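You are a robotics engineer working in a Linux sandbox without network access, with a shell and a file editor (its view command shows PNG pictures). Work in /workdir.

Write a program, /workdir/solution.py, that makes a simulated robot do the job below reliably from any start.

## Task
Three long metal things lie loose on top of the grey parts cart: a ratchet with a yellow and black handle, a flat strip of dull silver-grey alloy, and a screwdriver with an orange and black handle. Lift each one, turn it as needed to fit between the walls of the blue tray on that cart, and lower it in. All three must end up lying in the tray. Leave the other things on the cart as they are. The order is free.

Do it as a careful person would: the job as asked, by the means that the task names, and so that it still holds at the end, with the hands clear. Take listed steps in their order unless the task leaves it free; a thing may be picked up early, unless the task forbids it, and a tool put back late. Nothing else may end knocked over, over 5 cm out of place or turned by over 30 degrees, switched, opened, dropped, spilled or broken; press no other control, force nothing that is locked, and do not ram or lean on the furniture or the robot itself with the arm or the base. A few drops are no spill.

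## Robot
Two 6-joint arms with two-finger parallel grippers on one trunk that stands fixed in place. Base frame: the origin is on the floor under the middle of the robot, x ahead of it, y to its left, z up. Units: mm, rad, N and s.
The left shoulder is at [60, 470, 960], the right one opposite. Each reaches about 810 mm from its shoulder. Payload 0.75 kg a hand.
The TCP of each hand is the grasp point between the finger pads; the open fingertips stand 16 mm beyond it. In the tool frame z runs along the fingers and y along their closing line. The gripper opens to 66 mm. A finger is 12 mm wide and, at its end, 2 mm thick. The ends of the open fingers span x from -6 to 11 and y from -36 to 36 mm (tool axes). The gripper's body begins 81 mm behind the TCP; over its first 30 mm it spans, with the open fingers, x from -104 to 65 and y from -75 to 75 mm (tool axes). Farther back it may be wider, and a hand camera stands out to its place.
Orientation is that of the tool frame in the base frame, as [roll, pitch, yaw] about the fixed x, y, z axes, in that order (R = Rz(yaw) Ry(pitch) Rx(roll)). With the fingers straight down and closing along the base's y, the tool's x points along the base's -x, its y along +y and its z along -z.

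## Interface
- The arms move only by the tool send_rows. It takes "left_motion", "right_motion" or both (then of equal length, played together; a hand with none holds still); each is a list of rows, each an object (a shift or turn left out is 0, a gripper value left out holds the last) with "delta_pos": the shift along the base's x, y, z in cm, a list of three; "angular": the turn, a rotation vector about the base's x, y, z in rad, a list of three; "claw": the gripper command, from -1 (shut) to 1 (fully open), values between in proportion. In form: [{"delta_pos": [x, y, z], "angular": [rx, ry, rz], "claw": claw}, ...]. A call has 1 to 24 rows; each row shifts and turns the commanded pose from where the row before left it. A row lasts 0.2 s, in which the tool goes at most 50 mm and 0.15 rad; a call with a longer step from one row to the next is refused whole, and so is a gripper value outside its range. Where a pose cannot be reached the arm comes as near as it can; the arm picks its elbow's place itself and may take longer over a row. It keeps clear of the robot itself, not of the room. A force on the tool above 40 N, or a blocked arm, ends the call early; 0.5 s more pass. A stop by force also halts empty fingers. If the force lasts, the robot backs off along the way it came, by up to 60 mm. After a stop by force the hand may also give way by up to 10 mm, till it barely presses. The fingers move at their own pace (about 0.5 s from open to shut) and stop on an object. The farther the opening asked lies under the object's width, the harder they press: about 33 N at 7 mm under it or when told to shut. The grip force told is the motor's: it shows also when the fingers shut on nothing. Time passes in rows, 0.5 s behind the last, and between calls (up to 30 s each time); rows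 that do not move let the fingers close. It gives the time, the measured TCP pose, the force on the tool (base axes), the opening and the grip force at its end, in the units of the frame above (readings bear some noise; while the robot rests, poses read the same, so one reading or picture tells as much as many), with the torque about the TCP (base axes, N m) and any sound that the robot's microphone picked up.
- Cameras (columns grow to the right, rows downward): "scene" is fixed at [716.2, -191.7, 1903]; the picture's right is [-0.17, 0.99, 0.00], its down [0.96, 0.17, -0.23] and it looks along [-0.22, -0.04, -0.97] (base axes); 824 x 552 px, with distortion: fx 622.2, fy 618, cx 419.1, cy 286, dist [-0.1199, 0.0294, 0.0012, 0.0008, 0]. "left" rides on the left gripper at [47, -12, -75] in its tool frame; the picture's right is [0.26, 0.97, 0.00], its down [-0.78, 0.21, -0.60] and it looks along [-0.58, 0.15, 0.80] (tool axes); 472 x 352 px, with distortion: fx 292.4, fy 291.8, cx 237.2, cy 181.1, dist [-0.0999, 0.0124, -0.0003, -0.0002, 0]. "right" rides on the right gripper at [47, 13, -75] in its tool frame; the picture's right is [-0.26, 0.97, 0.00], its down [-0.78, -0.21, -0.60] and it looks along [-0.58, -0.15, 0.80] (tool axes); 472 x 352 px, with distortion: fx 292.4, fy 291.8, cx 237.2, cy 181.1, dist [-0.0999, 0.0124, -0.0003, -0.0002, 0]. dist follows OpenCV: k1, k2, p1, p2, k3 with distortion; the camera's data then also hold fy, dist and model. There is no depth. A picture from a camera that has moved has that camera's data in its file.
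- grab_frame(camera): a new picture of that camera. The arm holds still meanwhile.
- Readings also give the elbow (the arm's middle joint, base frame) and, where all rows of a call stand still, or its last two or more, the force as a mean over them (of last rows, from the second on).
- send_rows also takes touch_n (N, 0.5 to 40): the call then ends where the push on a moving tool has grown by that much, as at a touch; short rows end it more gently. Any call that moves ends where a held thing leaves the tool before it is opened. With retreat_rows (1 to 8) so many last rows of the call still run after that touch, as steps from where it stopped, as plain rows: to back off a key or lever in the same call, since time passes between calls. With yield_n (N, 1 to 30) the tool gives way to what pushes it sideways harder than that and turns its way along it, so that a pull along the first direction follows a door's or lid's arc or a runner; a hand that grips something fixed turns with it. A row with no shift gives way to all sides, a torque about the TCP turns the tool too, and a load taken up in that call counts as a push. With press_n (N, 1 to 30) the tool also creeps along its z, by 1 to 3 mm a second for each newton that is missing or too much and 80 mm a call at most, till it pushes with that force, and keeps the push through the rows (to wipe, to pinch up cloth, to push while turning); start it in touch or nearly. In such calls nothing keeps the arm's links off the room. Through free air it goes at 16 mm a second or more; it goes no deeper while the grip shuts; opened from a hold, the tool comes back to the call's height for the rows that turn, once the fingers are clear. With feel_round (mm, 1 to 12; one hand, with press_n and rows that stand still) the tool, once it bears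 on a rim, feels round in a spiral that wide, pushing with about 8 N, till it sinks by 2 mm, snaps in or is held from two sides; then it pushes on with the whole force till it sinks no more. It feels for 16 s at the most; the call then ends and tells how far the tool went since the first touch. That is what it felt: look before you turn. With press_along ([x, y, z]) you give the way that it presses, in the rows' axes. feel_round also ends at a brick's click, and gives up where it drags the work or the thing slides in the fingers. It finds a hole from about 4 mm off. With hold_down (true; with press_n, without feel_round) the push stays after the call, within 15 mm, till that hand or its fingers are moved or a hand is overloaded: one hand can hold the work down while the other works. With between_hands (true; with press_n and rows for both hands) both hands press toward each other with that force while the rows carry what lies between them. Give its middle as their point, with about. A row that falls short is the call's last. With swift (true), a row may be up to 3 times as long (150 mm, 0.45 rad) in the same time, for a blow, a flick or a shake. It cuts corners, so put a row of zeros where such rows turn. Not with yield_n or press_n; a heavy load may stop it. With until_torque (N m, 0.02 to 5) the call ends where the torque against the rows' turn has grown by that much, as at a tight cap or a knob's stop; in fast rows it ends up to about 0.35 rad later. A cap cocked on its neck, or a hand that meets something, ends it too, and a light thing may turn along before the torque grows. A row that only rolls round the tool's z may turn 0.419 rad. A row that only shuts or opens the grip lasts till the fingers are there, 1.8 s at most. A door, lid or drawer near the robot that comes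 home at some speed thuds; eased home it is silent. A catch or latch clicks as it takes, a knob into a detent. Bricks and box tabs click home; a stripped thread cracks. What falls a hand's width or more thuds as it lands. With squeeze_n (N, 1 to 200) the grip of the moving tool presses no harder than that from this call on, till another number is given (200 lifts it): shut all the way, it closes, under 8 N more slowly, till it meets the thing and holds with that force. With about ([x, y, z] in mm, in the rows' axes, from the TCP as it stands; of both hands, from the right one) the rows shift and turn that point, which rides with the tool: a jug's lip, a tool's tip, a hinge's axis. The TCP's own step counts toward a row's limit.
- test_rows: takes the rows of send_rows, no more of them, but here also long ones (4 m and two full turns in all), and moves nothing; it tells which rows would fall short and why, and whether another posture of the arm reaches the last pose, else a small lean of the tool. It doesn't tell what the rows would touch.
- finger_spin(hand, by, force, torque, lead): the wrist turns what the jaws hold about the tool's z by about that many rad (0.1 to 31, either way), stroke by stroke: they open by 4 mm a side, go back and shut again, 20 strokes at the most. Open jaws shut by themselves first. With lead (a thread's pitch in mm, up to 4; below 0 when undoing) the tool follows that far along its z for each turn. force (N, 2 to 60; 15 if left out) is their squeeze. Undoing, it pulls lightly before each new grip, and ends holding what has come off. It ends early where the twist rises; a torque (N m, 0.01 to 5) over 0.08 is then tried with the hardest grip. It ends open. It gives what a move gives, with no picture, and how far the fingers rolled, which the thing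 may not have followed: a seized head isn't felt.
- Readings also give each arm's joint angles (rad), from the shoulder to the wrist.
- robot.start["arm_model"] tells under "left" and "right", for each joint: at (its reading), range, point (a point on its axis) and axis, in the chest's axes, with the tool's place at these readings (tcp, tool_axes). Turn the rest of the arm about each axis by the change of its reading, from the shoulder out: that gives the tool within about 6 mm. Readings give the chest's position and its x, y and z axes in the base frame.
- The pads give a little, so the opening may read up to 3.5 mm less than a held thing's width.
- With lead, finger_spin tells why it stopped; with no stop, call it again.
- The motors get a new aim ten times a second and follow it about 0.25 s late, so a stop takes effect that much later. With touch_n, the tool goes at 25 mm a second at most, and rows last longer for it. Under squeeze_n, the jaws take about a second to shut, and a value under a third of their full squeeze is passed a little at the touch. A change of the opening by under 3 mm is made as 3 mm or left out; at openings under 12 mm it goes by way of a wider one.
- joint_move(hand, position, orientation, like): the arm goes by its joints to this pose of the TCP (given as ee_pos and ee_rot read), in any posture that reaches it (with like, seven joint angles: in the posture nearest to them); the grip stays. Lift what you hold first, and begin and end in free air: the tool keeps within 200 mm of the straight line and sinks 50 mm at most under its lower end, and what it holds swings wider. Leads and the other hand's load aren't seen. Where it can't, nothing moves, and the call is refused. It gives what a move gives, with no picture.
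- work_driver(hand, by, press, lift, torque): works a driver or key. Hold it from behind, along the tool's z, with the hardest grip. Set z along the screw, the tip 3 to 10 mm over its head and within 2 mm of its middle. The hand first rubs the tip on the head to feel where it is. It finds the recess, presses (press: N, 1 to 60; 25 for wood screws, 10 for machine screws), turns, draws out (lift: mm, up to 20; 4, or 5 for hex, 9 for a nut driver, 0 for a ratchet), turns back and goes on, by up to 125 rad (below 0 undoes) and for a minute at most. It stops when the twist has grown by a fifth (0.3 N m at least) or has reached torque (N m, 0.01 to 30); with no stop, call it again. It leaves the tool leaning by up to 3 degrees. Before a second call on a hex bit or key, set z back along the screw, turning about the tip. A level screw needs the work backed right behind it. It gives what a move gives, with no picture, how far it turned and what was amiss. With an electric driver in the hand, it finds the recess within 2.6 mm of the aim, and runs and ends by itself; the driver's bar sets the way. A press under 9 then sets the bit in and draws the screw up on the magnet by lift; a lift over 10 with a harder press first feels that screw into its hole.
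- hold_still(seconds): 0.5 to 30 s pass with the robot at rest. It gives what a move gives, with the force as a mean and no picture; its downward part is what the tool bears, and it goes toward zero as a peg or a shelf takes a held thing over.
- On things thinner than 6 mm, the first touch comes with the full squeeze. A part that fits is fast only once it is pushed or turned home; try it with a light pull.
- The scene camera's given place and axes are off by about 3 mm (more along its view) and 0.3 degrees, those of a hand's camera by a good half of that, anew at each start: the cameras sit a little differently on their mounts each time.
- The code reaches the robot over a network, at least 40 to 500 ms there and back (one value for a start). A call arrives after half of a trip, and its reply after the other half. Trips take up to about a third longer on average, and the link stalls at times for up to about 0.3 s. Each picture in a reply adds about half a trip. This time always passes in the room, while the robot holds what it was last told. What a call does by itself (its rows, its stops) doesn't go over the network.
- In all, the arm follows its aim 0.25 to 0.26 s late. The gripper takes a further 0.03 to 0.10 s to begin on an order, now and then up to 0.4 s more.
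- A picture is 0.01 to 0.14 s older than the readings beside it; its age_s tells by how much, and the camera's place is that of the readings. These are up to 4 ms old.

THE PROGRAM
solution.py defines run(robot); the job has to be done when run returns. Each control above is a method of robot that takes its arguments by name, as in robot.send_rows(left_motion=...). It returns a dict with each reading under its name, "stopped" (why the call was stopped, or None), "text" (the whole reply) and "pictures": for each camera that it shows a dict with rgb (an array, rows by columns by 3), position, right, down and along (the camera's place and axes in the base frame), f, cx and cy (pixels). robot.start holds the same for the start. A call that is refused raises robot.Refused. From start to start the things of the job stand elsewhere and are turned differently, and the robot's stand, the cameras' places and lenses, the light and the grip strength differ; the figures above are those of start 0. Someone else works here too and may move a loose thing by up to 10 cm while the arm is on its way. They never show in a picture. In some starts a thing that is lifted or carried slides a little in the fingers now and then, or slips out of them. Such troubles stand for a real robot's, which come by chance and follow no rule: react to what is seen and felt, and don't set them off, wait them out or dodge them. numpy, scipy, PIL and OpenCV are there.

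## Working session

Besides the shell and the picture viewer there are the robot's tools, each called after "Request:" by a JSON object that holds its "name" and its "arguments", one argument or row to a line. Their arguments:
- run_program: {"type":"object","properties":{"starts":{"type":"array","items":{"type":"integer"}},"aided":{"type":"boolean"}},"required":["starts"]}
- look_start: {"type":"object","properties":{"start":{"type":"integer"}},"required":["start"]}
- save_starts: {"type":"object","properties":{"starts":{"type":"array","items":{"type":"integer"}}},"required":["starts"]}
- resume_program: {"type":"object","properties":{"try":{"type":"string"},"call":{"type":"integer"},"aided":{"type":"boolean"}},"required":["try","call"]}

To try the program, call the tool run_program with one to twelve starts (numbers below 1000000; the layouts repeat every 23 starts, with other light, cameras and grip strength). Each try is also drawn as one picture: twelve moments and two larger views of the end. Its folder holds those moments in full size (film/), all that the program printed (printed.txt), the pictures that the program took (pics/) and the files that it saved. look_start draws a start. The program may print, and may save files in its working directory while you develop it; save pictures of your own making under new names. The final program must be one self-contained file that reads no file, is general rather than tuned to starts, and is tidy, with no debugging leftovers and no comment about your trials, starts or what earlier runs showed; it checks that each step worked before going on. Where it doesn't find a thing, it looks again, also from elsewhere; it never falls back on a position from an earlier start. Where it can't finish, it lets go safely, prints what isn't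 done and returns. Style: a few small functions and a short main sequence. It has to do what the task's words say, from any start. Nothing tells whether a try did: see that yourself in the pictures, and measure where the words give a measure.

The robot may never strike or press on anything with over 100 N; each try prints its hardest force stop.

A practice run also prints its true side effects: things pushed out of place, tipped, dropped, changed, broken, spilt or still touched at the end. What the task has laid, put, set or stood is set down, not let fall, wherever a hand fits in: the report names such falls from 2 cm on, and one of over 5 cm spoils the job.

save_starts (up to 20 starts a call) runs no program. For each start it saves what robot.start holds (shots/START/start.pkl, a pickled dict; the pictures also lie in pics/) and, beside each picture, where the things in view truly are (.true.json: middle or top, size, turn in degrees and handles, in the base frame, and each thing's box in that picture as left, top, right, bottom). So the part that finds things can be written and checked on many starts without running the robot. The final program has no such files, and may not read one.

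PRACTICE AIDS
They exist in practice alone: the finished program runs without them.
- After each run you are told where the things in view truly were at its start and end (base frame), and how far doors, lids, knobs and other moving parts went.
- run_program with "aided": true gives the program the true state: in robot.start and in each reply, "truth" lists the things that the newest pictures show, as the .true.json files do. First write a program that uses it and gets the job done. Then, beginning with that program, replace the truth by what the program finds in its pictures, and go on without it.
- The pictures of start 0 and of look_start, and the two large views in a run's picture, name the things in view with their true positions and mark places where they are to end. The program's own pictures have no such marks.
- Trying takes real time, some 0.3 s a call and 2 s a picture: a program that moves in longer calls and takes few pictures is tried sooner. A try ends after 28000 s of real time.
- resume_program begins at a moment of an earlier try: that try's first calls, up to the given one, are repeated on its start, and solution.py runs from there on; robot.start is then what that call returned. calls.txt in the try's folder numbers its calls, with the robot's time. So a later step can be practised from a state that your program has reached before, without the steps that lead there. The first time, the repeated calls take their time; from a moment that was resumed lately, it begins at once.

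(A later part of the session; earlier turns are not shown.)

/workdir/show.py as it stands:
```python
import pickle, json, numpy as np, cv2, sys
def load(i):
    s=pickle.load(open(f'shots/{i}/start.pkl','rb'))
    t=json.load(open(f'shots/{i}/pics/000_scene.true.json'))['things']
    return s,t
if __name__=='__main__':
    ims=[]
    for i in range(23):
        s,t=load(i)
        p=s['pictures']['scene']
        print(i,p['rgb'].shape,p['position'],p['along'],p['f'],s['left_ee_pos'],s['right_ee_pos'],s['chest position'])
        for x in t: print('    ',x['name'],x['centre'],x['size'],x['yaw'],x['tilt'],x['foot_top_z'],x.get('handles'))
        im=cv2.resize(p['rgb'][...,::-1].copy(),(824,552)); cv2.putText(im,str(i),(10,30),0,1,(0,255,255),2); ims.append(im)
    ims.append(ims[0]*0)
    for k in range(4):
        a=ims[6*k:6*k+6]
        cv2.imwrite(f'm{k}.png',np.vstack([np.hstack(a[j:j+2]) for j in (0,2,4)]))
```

View /workdir/m0.png

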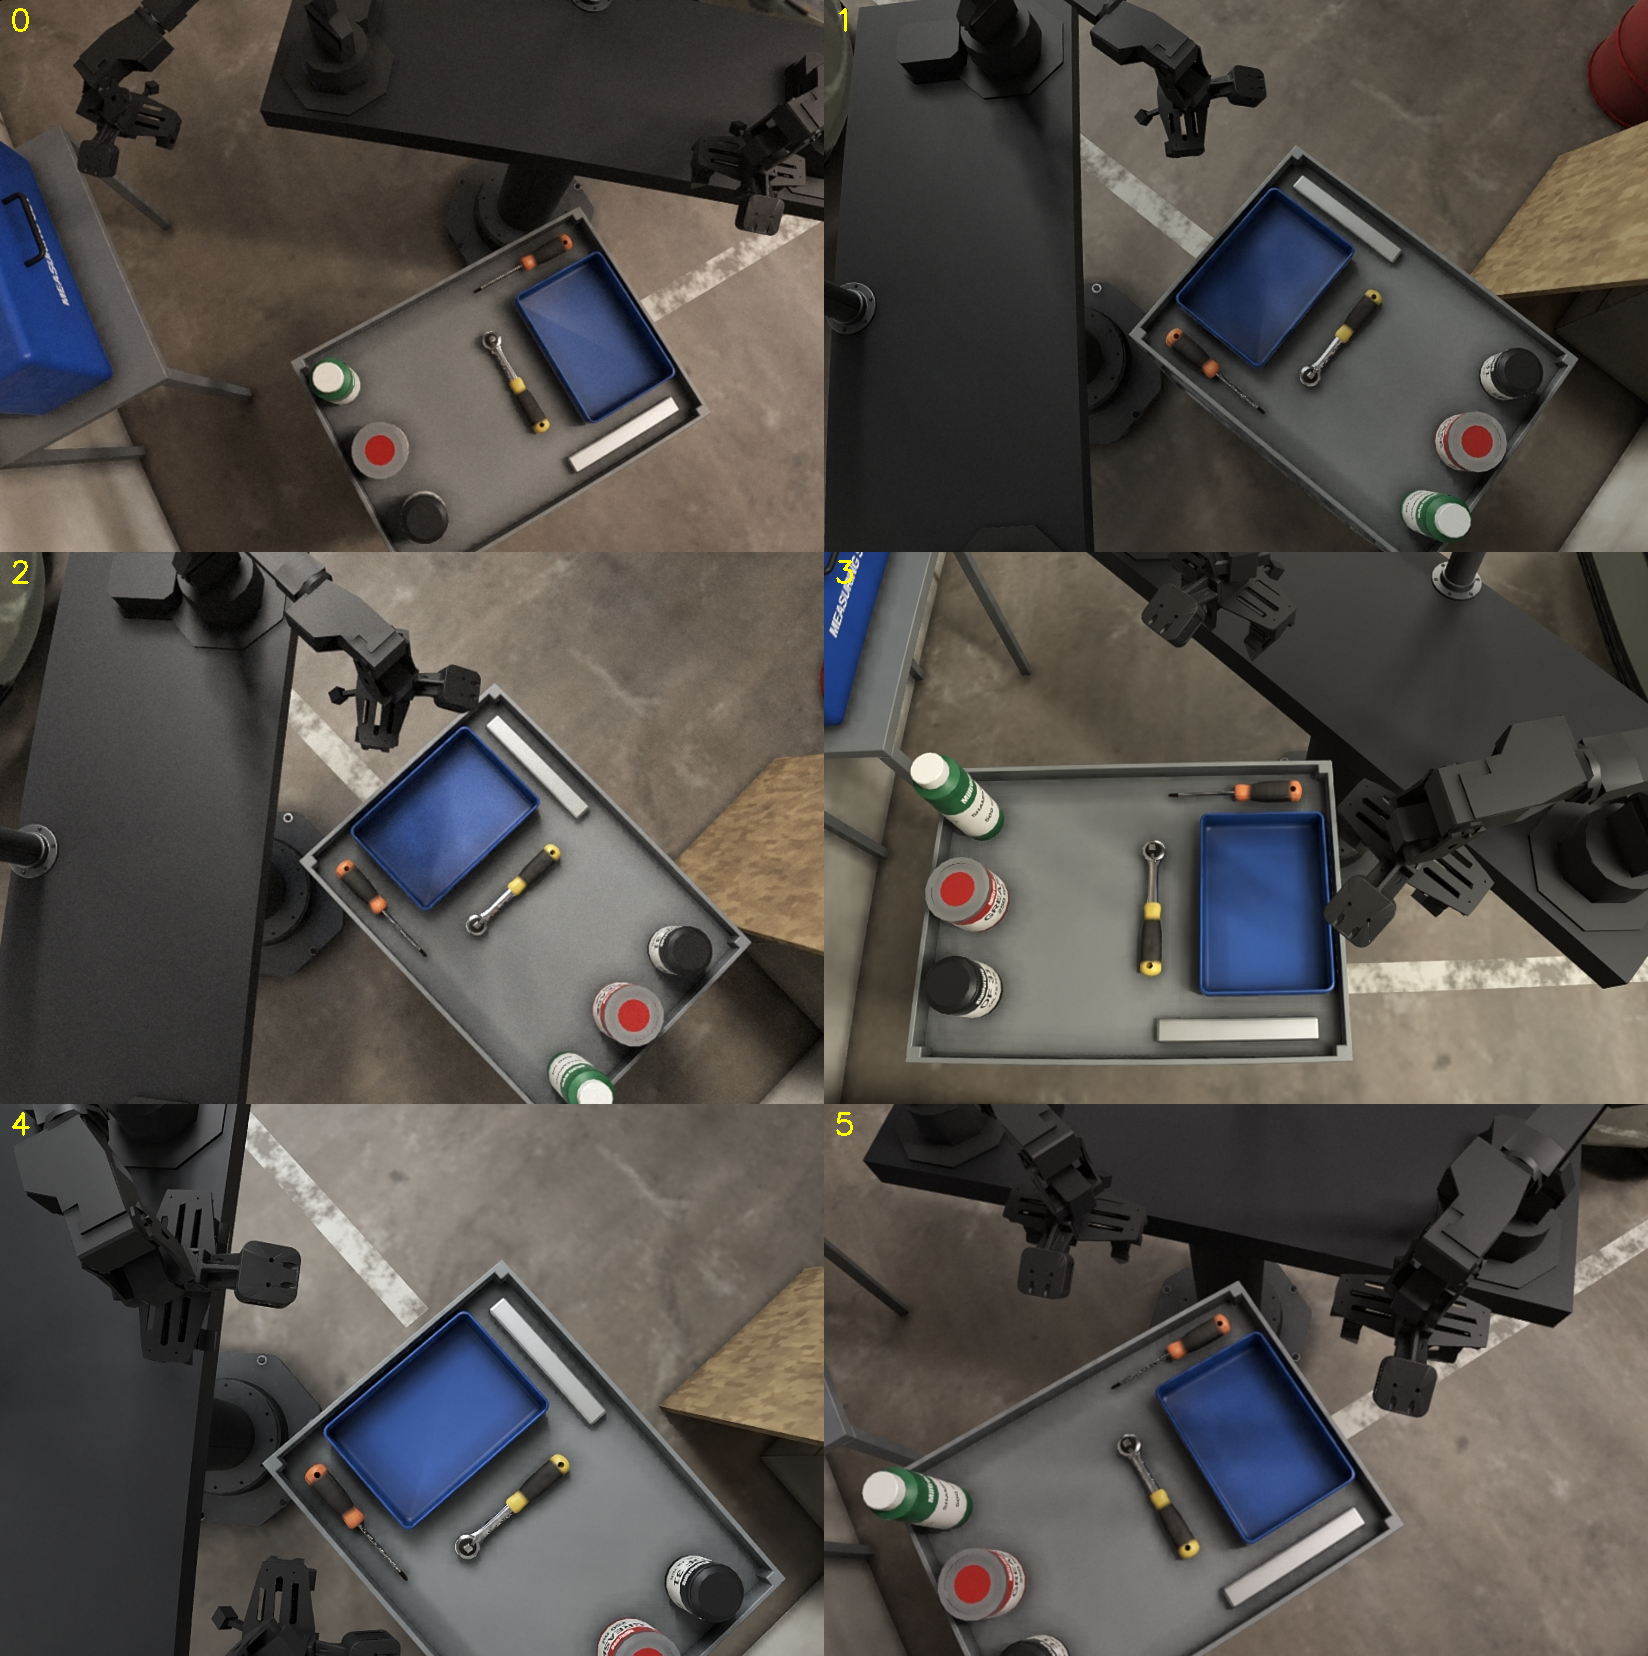

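View /workdir/m1.png

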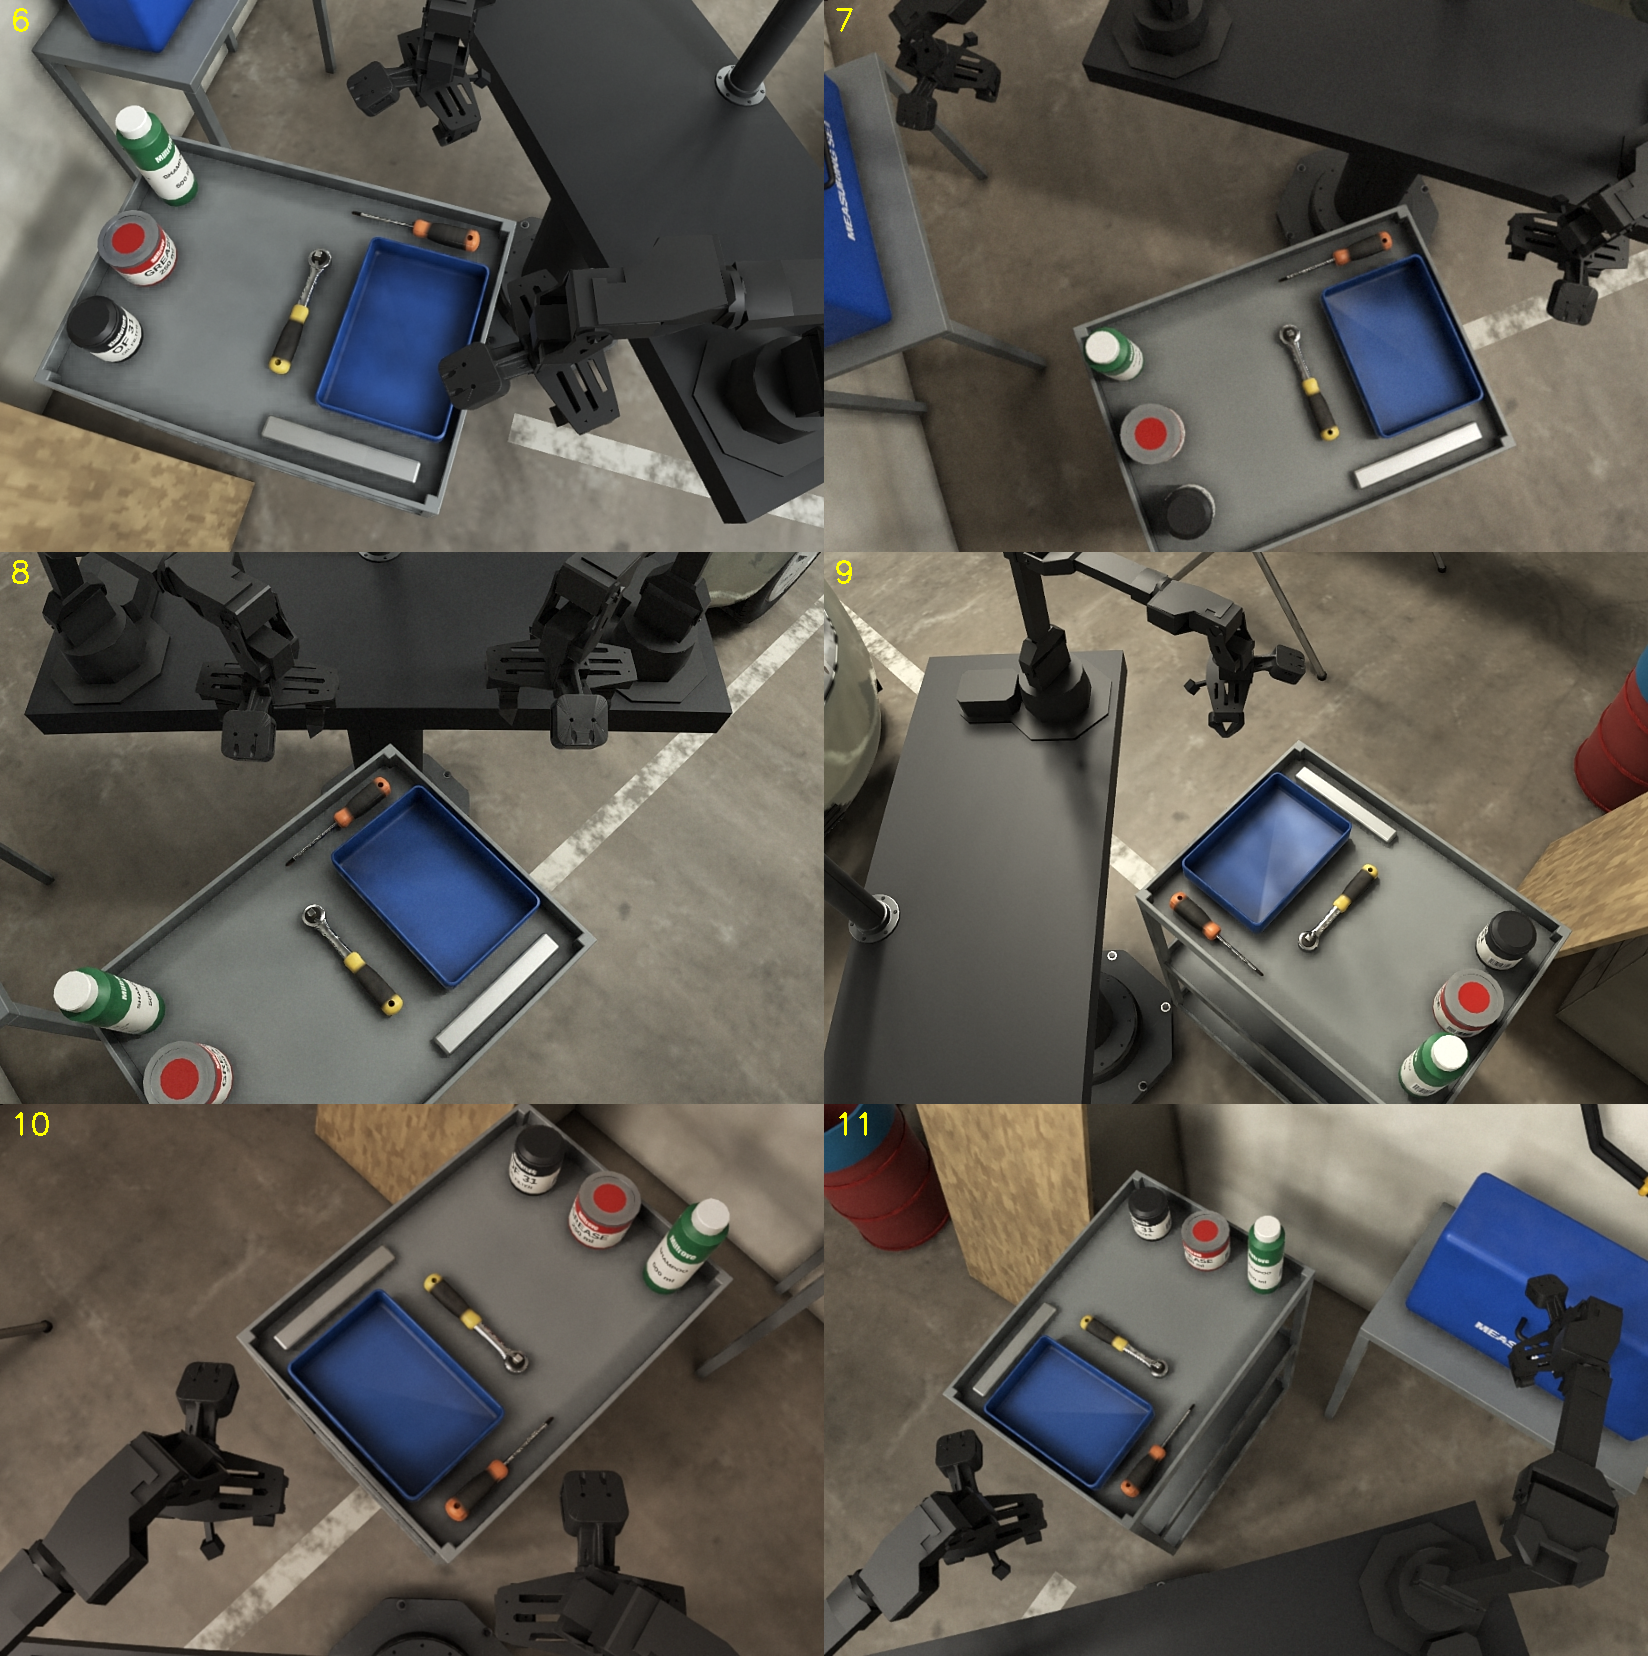

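View /workdir/m2.png

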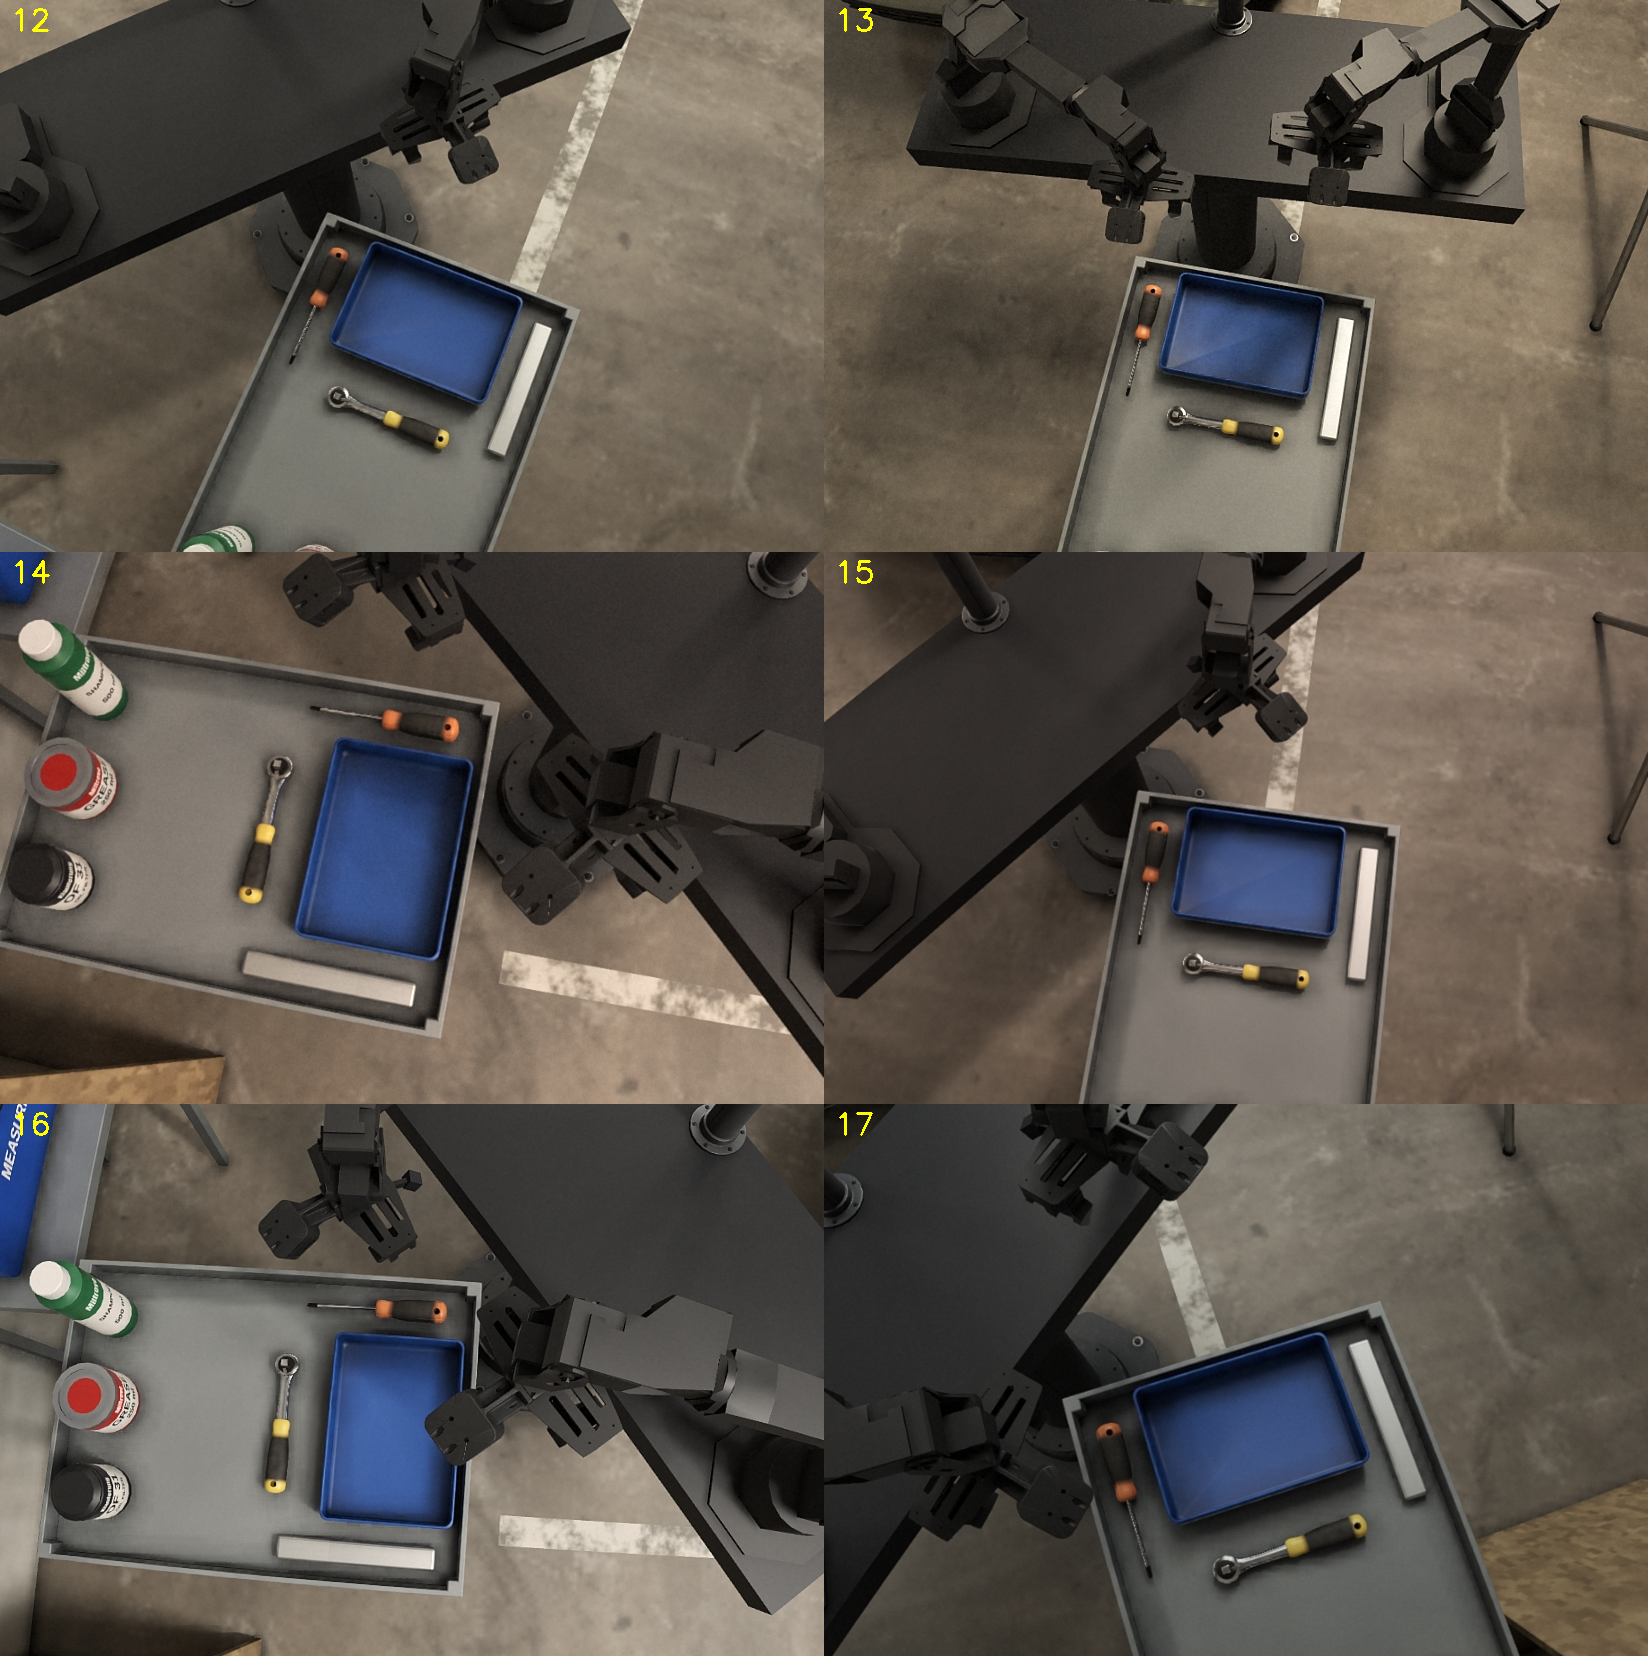

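View /workdir/m3.png

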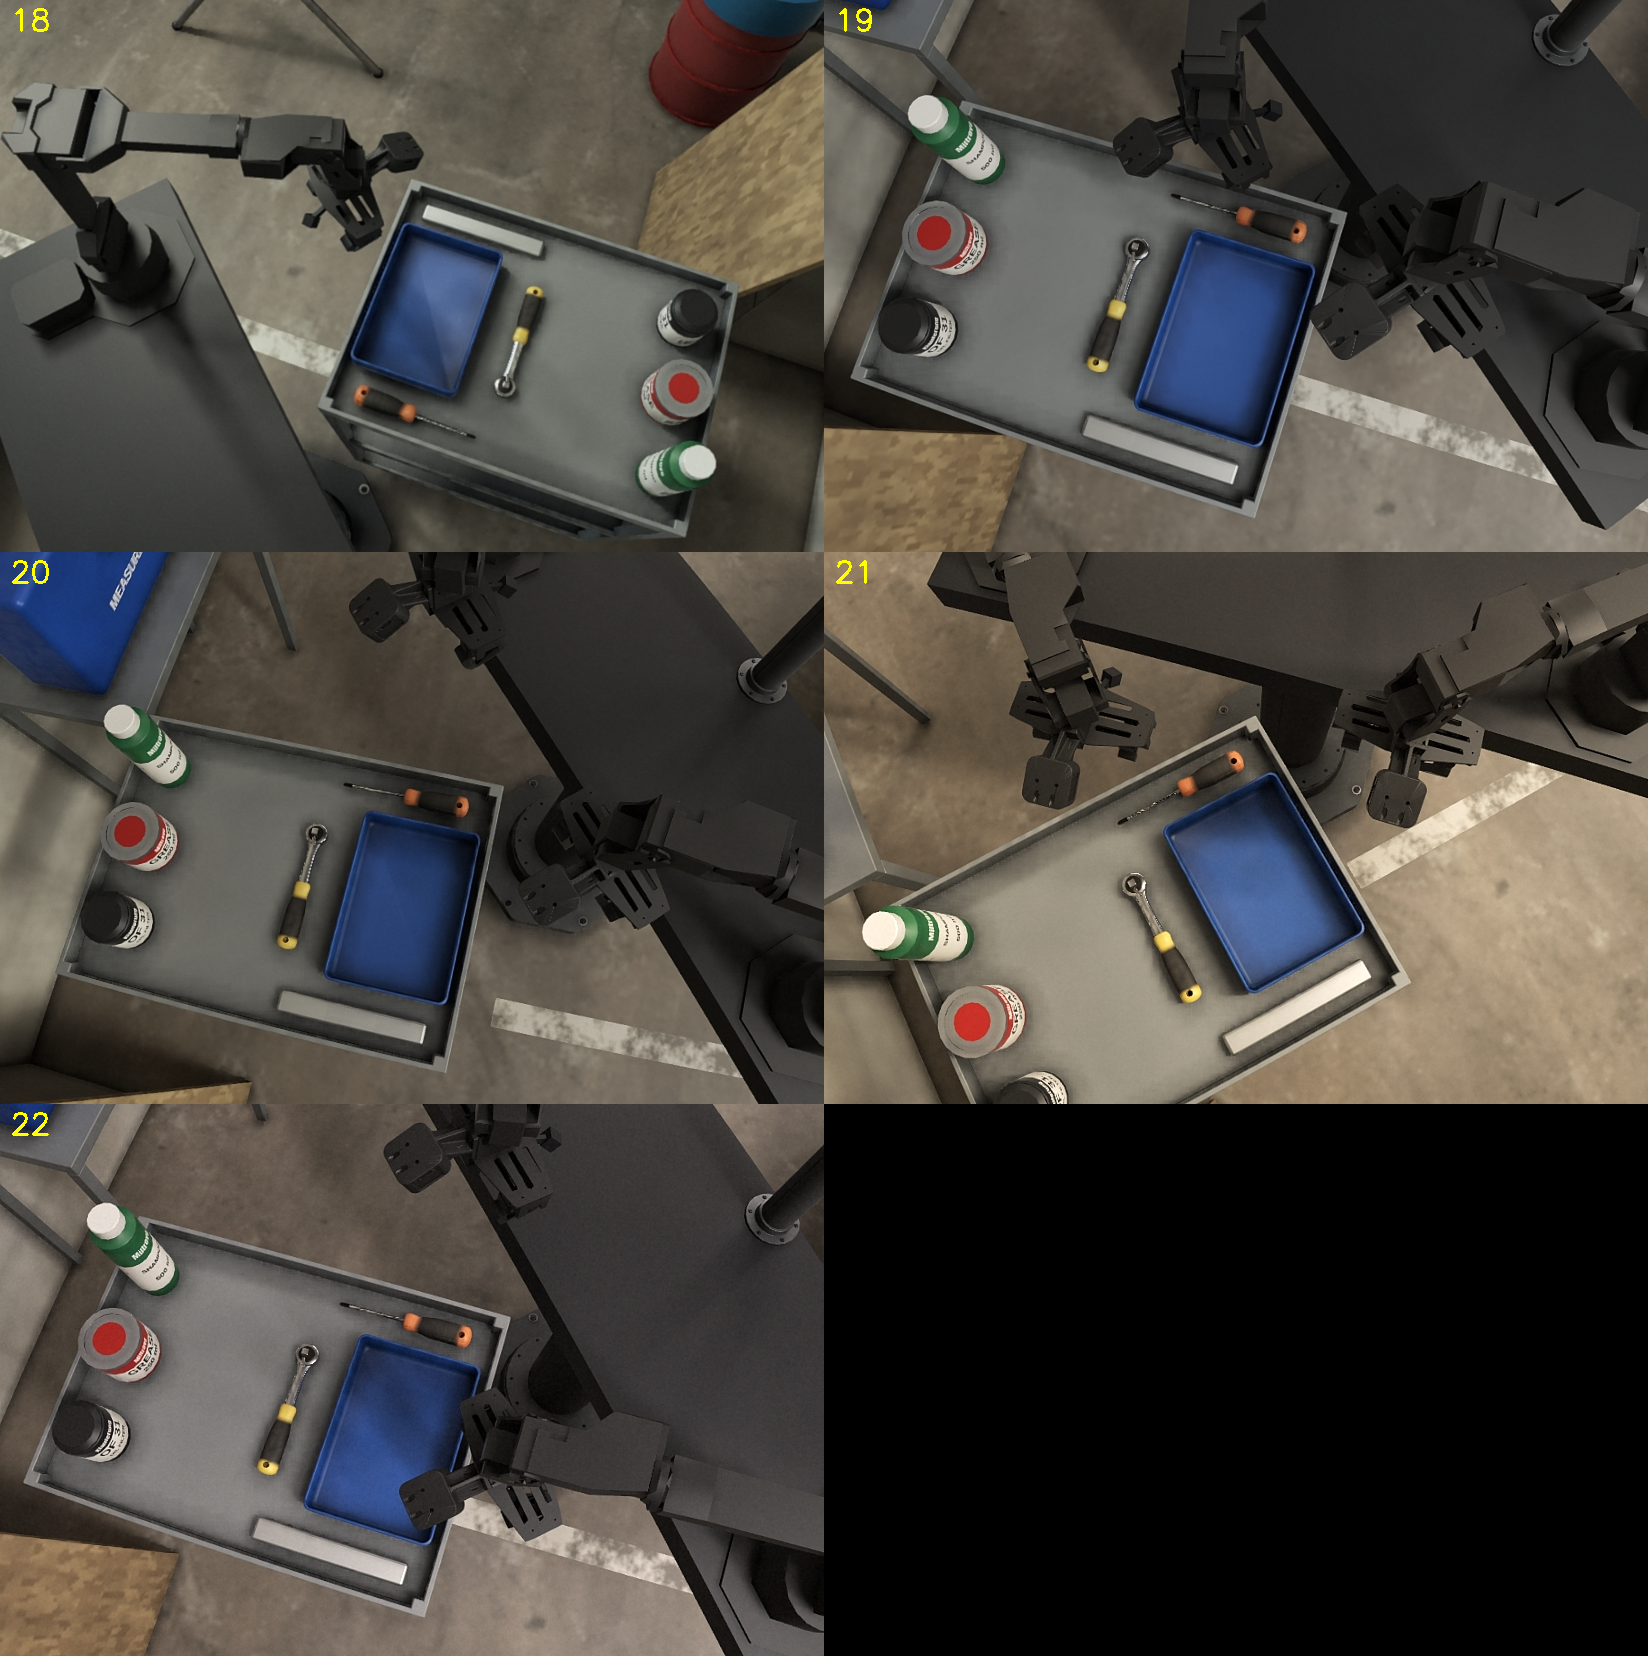

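```bash
cd /workdir; cat > rect.py <<'E'
import numpy as np, cv2
from show import load
def project(p, P):
    d=np.asarray(P,float)-p['position']
    z=d@p['along']; x=d@p['right']/z; y=d@p['down']/z
    k1,k2,p1,p2,k3=p['dist']; r2=x*x+y*y; g=1+k1*r2+k2*r2**2+k3*r2**3
    return np.stack([p['f']*(x*g+2*p1*x*y+p2*(r2+2*x*x))+p['cx'], p['fy']*(y*g+p1*(r2+2*y*y)+2*p2*x*y)+p['cy']],-1)
def rect(p,c,yaw,z,xr,yr,res=1.):
    u=np.array([np.cos(yaw),np.sin(yaw),0]); v=np.array([-np.sin(yaw),np.cos(yaw),0])
    X,Y=np.meshgrid(np.arange(*xr,res),np.arange(yr[1],yr[0],-res))
    P=np.array([c[0],c[1],z])+X[...,None]*u+Y[...,None]*v
    m=project(p,P).astype(np.float32)
    return cv2.remap(p['rgb'],m[...,0],m[...,1],cv2.INTER_CUBIC)
if __name__=='__main__':
    out=[]
    for i,z in ((3,800),(21,800),(14,830),(17,830)):
        s,t=load(i); tr=[x for x in t if x['name']=='parts tray'][0]
        im=rect(s['pictures']['scene'],tr['centre'],np.radians(tr['yaw']),z,(-150,250),(-260,260),0.6)[...,::-1].copy()
        im=np.clip(im*1.5,0,255).astype(np.uint8)
        for x in range(-150,250,50):
            cv2.line(im,(int((x+150)/.6),0),(int((x+150)/.6),20),(0,255,255)); cv2.putText(im,str(x),(int((x+150)/.6),35),0,.4,(0,255,255))
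        for y in range(-250,260,25):
            cv2.line(im,(0,int((260-y)/.6)),(600,int((260-y)/.6)),(0,255,255)) if y%50==0 and 0 else cv2.line(im,(0,int((260-y)/.6)),(60,int((260-y)/.6)),(0,255,255)); cv2.putText(im,str(y),(5,int((260-y)/.6)-2),0,.4,(0,255,255))
        out.append(im)
    cv2.imwrite('r.png',np.vstack([np.hstack(out[:2]),np.hstack(out[2:])]))
    for i in range(0,23,4):
        s,t=load(i); tr=[x for x in t if x['name']=='parts tray'][0]; a=np.radians(tr['yaw'])
        R=np.array([[np.cos(a),np.sin(a)],[-np.sin(a),np.cos(a)]])
        print(i,[(x['name'][:8],(R@(np.array(x['centre'][:2])-tr['centre'][:2])).round(),[(R@(np.array(h[:2])-tr['centre'][:2])).round() for h in x.get('handles',[])]) for x in t])
E
python3 rect.py
```

```text
0 [('ratchet', array([160.,   0.]), [array([159.,  54.])]), ('parts tr', array([0., 0.]), []), ('dull all', array([ 39., 175.]), []), ('cross sc', array([  41., -176.]), [array([ -16., -176.])])]
4 [('ratchet', array([160.,   1.]), [array([159.,  54.])]), ('parts tr', array([0., 0.]), []), ('dull all', array([ 38., 175.]), []), ('cross sc', array([  42., -175.]), [array([ -16., -175.])]), ('shampoo ', array([ 431., -136.]), [])]
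8 [('ratchet', array([161.,  -1.]), [array([161.,  52.])]), ('parts tr', array([0., 0.]), []), ('dull all', array([ 41., 175.]), []), ('cross sc', array([  39., -175.]), [array([ -18., -175.])]), ('shampoo ', array([ 429., -143.]), [])]
12 [('ratchet', array([160.,  -0.]), [array([160.,  54.])]), ('parts tr', array([0., 0.]), []), ('dull all', array([ 39., 175.]), []), ('cross sc', array([  41., -176.]), [array([ -16., -176.])]), ('measurin', array([ 749., -525.]), [array([ 645., -526.])])]
16 [('ratchet', array([160.,   1.]), [array([159.,  54.])]), ('parts tr', array([0., 0.]), []), ('dull all', array([ 38., 175.]), []), ('cross sc', array([  41., -174.]), [array([ -16., -175.])]), ('shampoo ', array([ 431., -138.]), [])]
20 [('ratchet', array([160.,   1.]), [array([159.,  53.])]), ('parts tr', array([0., 0.]), []), ('dull all', array([ 38., 175.]), []), ('cross sc', array([  40., -174.]), [array([ -16., -175.])])]
```

View /workdir/r.png

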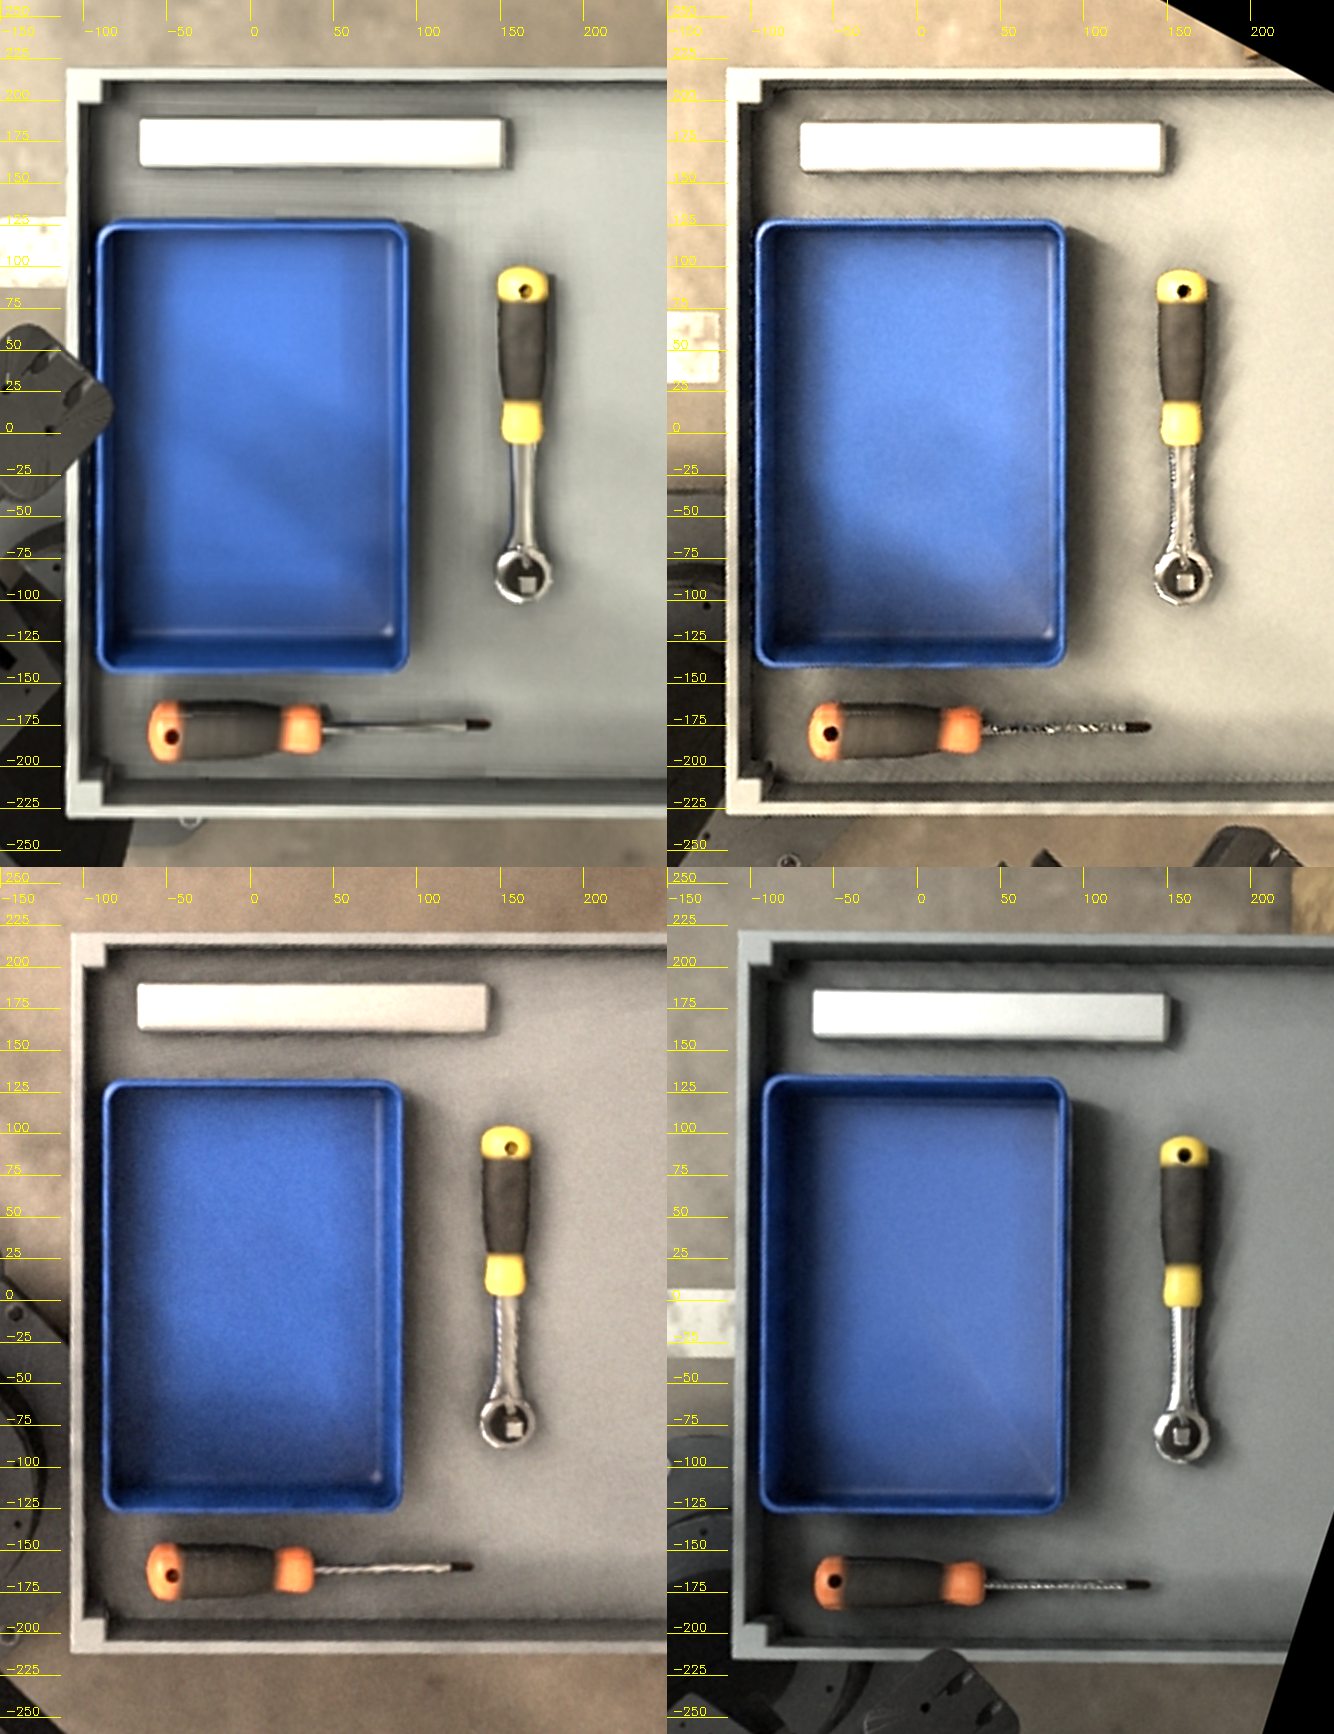

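```bash
cd /workdir; cat > reach.py <<'E'
from show import load
import numpy as np
S={'L':np.array([60,470]),'R':np.array([60,-470])}
for i in range(23):
    s,t=load(i); row=f'{i:2d} '
    for x in t[:4]:
        c=np.array(x['centre'][:2]); ax=x['yaw']+(90 if 'tray' in x['name'] else 0)
        if 'screw' in x['name']: c=np.array(x['handles'][0][:2])*.7+.3*c
        row+='| '+x['name'].split()[-1][:5]+' '
        for h in 'LR':
            d=c-S[h]; a=(np.degrees(np.arctan2(d[1],d[0]))-ax+90)%180-90
            row+=f'{h}{np.hypot(*d):4.0f}/{a:3.0f} '
    print(row)
E
python3 reach.py
```

```text
 0 | ratch L 745/-82 R 690/ -1 | tray L 587/-80 R 706/ 12 | strip L 674/ 24 R 871/-83 | screw L 584/ -8 R 535/-74 
 1 | ratch L 797/ 87 R 653/-13 | tray L 637/ 87 R 638/  2 | strip L 691/ 11 R 813/ 88 | screw L 670/-19 R 463/-88 
 2 | ratch L 696/-90 R 706/ -5 | tray L 536/-90 R 708/  8 | strip L 604/ 17 R 879/-87 | screw L 564/-18 R 535/-80 
 3 | ratch L 651/-86 R 717/  0 | tray L 492/-85 R 735/ 13 | strip L 572/ 22 R 900/-82 | screw L 508/-15 R 566/-73 
 4 | ratch L 778/-89 R 683/-10 | tray L 618/-89 R 673/  4 | strip L 681/ 16 R 847/-89 | screw L 642/-15 R 499/-85 
 5 | ratch L 676/-84 R 749/ -1 | tray L 518/-82 R 763/ 11 | strip L 607/ 24 R 930/-84 | screw L 521/-11 R 593/-76 
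 6 | ratch L 667/-86 R 792/ -6 | tray L 507/-85 R 791/  5 | strip L 589/ 22 R 963/-88 | screw L 521/-14 R 617/-83 
 7 | ratch L 752/-83 R 684/ -1 | tray L 593/-81 R 700/ 12 | strip L 682/ 23 R 866/-83 | screw L 592/ -8 R 529/-74 
 8 | ratch L 714/-86 R 688/ -2 | tray L 554/-85 R 701/ 11 | strip L 634/ 20 R 868/-84 | screw L 566/-13 R 531/-75 
 9 | ratch L 684/-88 R 721/ -4 | tray L 524/-88 R 728/  8 | strip L 599/ 19 R 898/-86 | screw L 545/-16 R 556/-79 
10 | ratch L 794/-87 R 719/-10 | tray L 635/-86 R 708/  3 | strip L 706/ 18 R 882/ 90 | screw L 648/-12 R 533/-87 
11 | ratch L 785/-86 R 685/ -7 | tray L 625/-85 R 686/  6 | strip L 702/ 19 R 856/-88 | screw L 634/-11 R 512/-81 
12 | ratch L 777/-87 R 673/ -7 | tray L 617/-86 R 674/  7 | strip L 689/ 18 R 845/-87 | screw L 632/-12 R 500/-81 
13 | ratch L 688/ 61 R 804/-42 | tray L 554/ 53 R 709/-32 | strip L 508/-19 R 880/ 62 | screw L 674/-49 R 567/ 49 
14 | ratch L 778/ 88 R 630/ -9 | tray L 618/ 87 R 626/  5 | strip L 674/ 12 R 798/-89 | screw L 651/-18 R 451/-83 
15 | ratch L 775/-85 R 644/ -3 | tray L 615/-84 R 655/ 11 | strip L 693/ 20 R 822/-84 | screw L 623/-10 R 484/-75 
16 | ratch L 702/ 87 R 700/ -9 | tray L 542/ 86 R 693/  4 | strip L 594/ 13 R 866/-89 | screw L 583/-22 R 519/-84 
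17 | ratch L 752/ 85 R 680/-13 | tray L 593/ 83 R 662/  0 | strip L 639/ 10 R 838/ 87 | screw L 637/-22 R 487/-90 
18 | ratch L 667/-81 R 723/  4 | tray L 510/-78 R 752/ 16 | strip L 608/ 27 R 912/-79 | screw L 503/ -8 R 586/-69 
19 | ratch L 702/-84 R 676/  2 | tray L 544/-82 R 701/ 15 | strip L 630/ 23 R 864/-81 | screw L 547/-11 R 534/-70 
20 | ratch L 773/ 88 R 704/-13 | tray L 613/ 88 R 686/  0 | strip L 669/ 13 R 862/ 88 | screw L 645/-18 R 511/-90 
21 | ratch L 762/ 89 R 664/ -8 | tray L 601/ 89 R 661/  6 | strip L 663/ 15 R 833/-88 | screw L 629/-17 R 486/-83 
22 | ratch L 740/ 87 R 672/ -9 | tray L 579/ 87 R 665/  4 | strip L 635/ 13 R 838/-89 | screw L 616/-20 R 491/-84 
```

```bash
cd /workdir; cat > lablib.py <<'E'
import numpy as np, pickle
from scipy.spatial.transform import Rotation as Rot
np.set_printoptions(precision=2,suppress=True,linewidth=160)
LOG=[]
def pose(r,h): return np.array(r[h+'_ee_pos'],float), Rot.from_euler('xyz',r[h+'_ee_rot']).as_matrix()
def rz(a): return Rot.from_rotvec([0,0,a]).as_matrix()
def tool(yaw,pitch=0,roll=0):
    # yaw: direction of tool -x ; pitch>0: fingers point toward it
    return rz(yaw)@Rot.from_rotvec([-roll,0,0]).as_matrix()@Rot.from_rotvec([0,-pitch,0]).as_matrix()@np.diag([-1.,1,-1])
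class Arm:
    def __init__(s,robot,h): s.r=robot; s.h=h; s.last=robot.start; s.p,s.R=pose(robot.start,h)
    def go(s,p,R=None,claw=None,step=30,astep=.12,still=0,**kw):
        R=s.R if R is None else R
        d=np.array(p,float)-s.p; w=Rot.from_matrix(R@s.R.T).as_rotvec()
        n=max(1,int(np.ceil(max(np.linalg.norm(d)/step,np.linalg.norm(w)/astep))))
        row={'delta_pos':list(d/n/10),'angular':list(w/n)}
        if claw is not None: row['claw']=claw
        rows=[row]*n+[{'delta_pos':[0,0,0]}]*still
        for i in range(0,len(rows),24): s.last=s.r.send_rows(**{s.h+'_motion':rows[i:i+24]},**kw)
        s.p,s.R=np.array(p,float),R
        s.show(); return s.last
    def jm(s,p,R):
        s.last=s.r.joint_move(hand=s.h,position=list(map(float,p)),orientation=list(Rot.from_matrix(R).as_euler('xyz')))
        s.p,s.R=np.array(p,float),R; s.show()
    def show(s):
        p,R=pose(s.last,s.h); l=s.last; h=s.h
        print(h,'t',l['time'],'cmd',s.p,'err',p-s.p,np.degrees(Rot.from_matrix(R@s.R.T).as_rotvec()),'F',l[h+'_force'],'gap',l[h+'_finger_gap'],l[h+'_finger_force'],l['stopped'],list(l.get('pictures',{})))
    def snap(s,tag,*cams):
        for c in cams:
            r=s.r.grab_frame(camera=c); LOG.append((tag,c,r))
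def save(): pickle.dump(LOG,open('log.pkl','wb'))
E
cat lablib.py > solution.py; cat >> solution.py <<'E'
def run(robot):
    L=Arm(robot,'left')
    L.go([330,200,1150]); print(L.last['text']); print(L.last.keys())
    for k,roll in enumerate((0,np.pi/2,-np.pi/2)):
        R=tool(-np.pi/4,np.pi/2)@rz(roll)
        L.go([500,-40,1330],R,claw=1)
        L.snap(f'shape{k}','scene','left')
        if k==0:
            L.go(L.p,claw=0.4,still=3); L.snap('half','scene','left')
            L.go(L.p,claw=0,still=3); L.snap('half0','left')
            L.go(L.p,claw=-1,still=3); L.snap('shut','scene','left')
        if k==1: L.go(L.p,tool(-np.pi/4,np.pi/2))
    L.go(L.p,tool(-np.pi/4,np.pi/2))
    L.go([450,100,1000],tool(-np.pi/4,0))
    T={t['name']:t for t in robot.start['truth']}
    st=np.array(T['dull alloy trim strip']['centre']); yaw=np.radians(T['dull alloy trim strip']['yaw'])
    for dz in (150,90,60):
        L.go(st+[0,0,dz],tool(yaw,np.radians(28)),claw=0.45,still=2); L.snap(f'strip{dz}','left')
    L.snap('strip','scene')
    L.go(st+[0,0,120])
    sd=np.array(T['cross screwdriver']['handles'][0])
    for dz in (120,60):
        L.go(sd+[0,0,dz],tool(yaw,np.radians(15)),still=2); L.snap(f'sd{dz}','left')
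    L.go(sd+[0,0,120])
    tr=np.array(T['parts tray']['centre'])
    for dz in (120,60):
        L.go(tr+[-30,30,dz],tool(yaw+np.pi/2,0),still=2); L.snap(f'tray{dz}','left')
    L.go([300,300,1050],tool(0))
    A=Arm(robot,'right')
    ra=np.array(T['ratchet']['centre'])
    for dz in (150,90,50):
        A.go(ra+[0,0,dz],tool(yaw+np.pi/2,np.radians(28)),claw=0.45,still=2); A.snap(f'ra{dz}','right')
    A.snap('ra','scene')
    A.go(ra+[0,0,100])
    A.go(tr+[0,0,60],still=2); A.snap('rtray','right','scene')
    print(LOG[-1][2]['text'], LOG[-1][2]['truth'])
    save()
E
```

```text
(no output)
```

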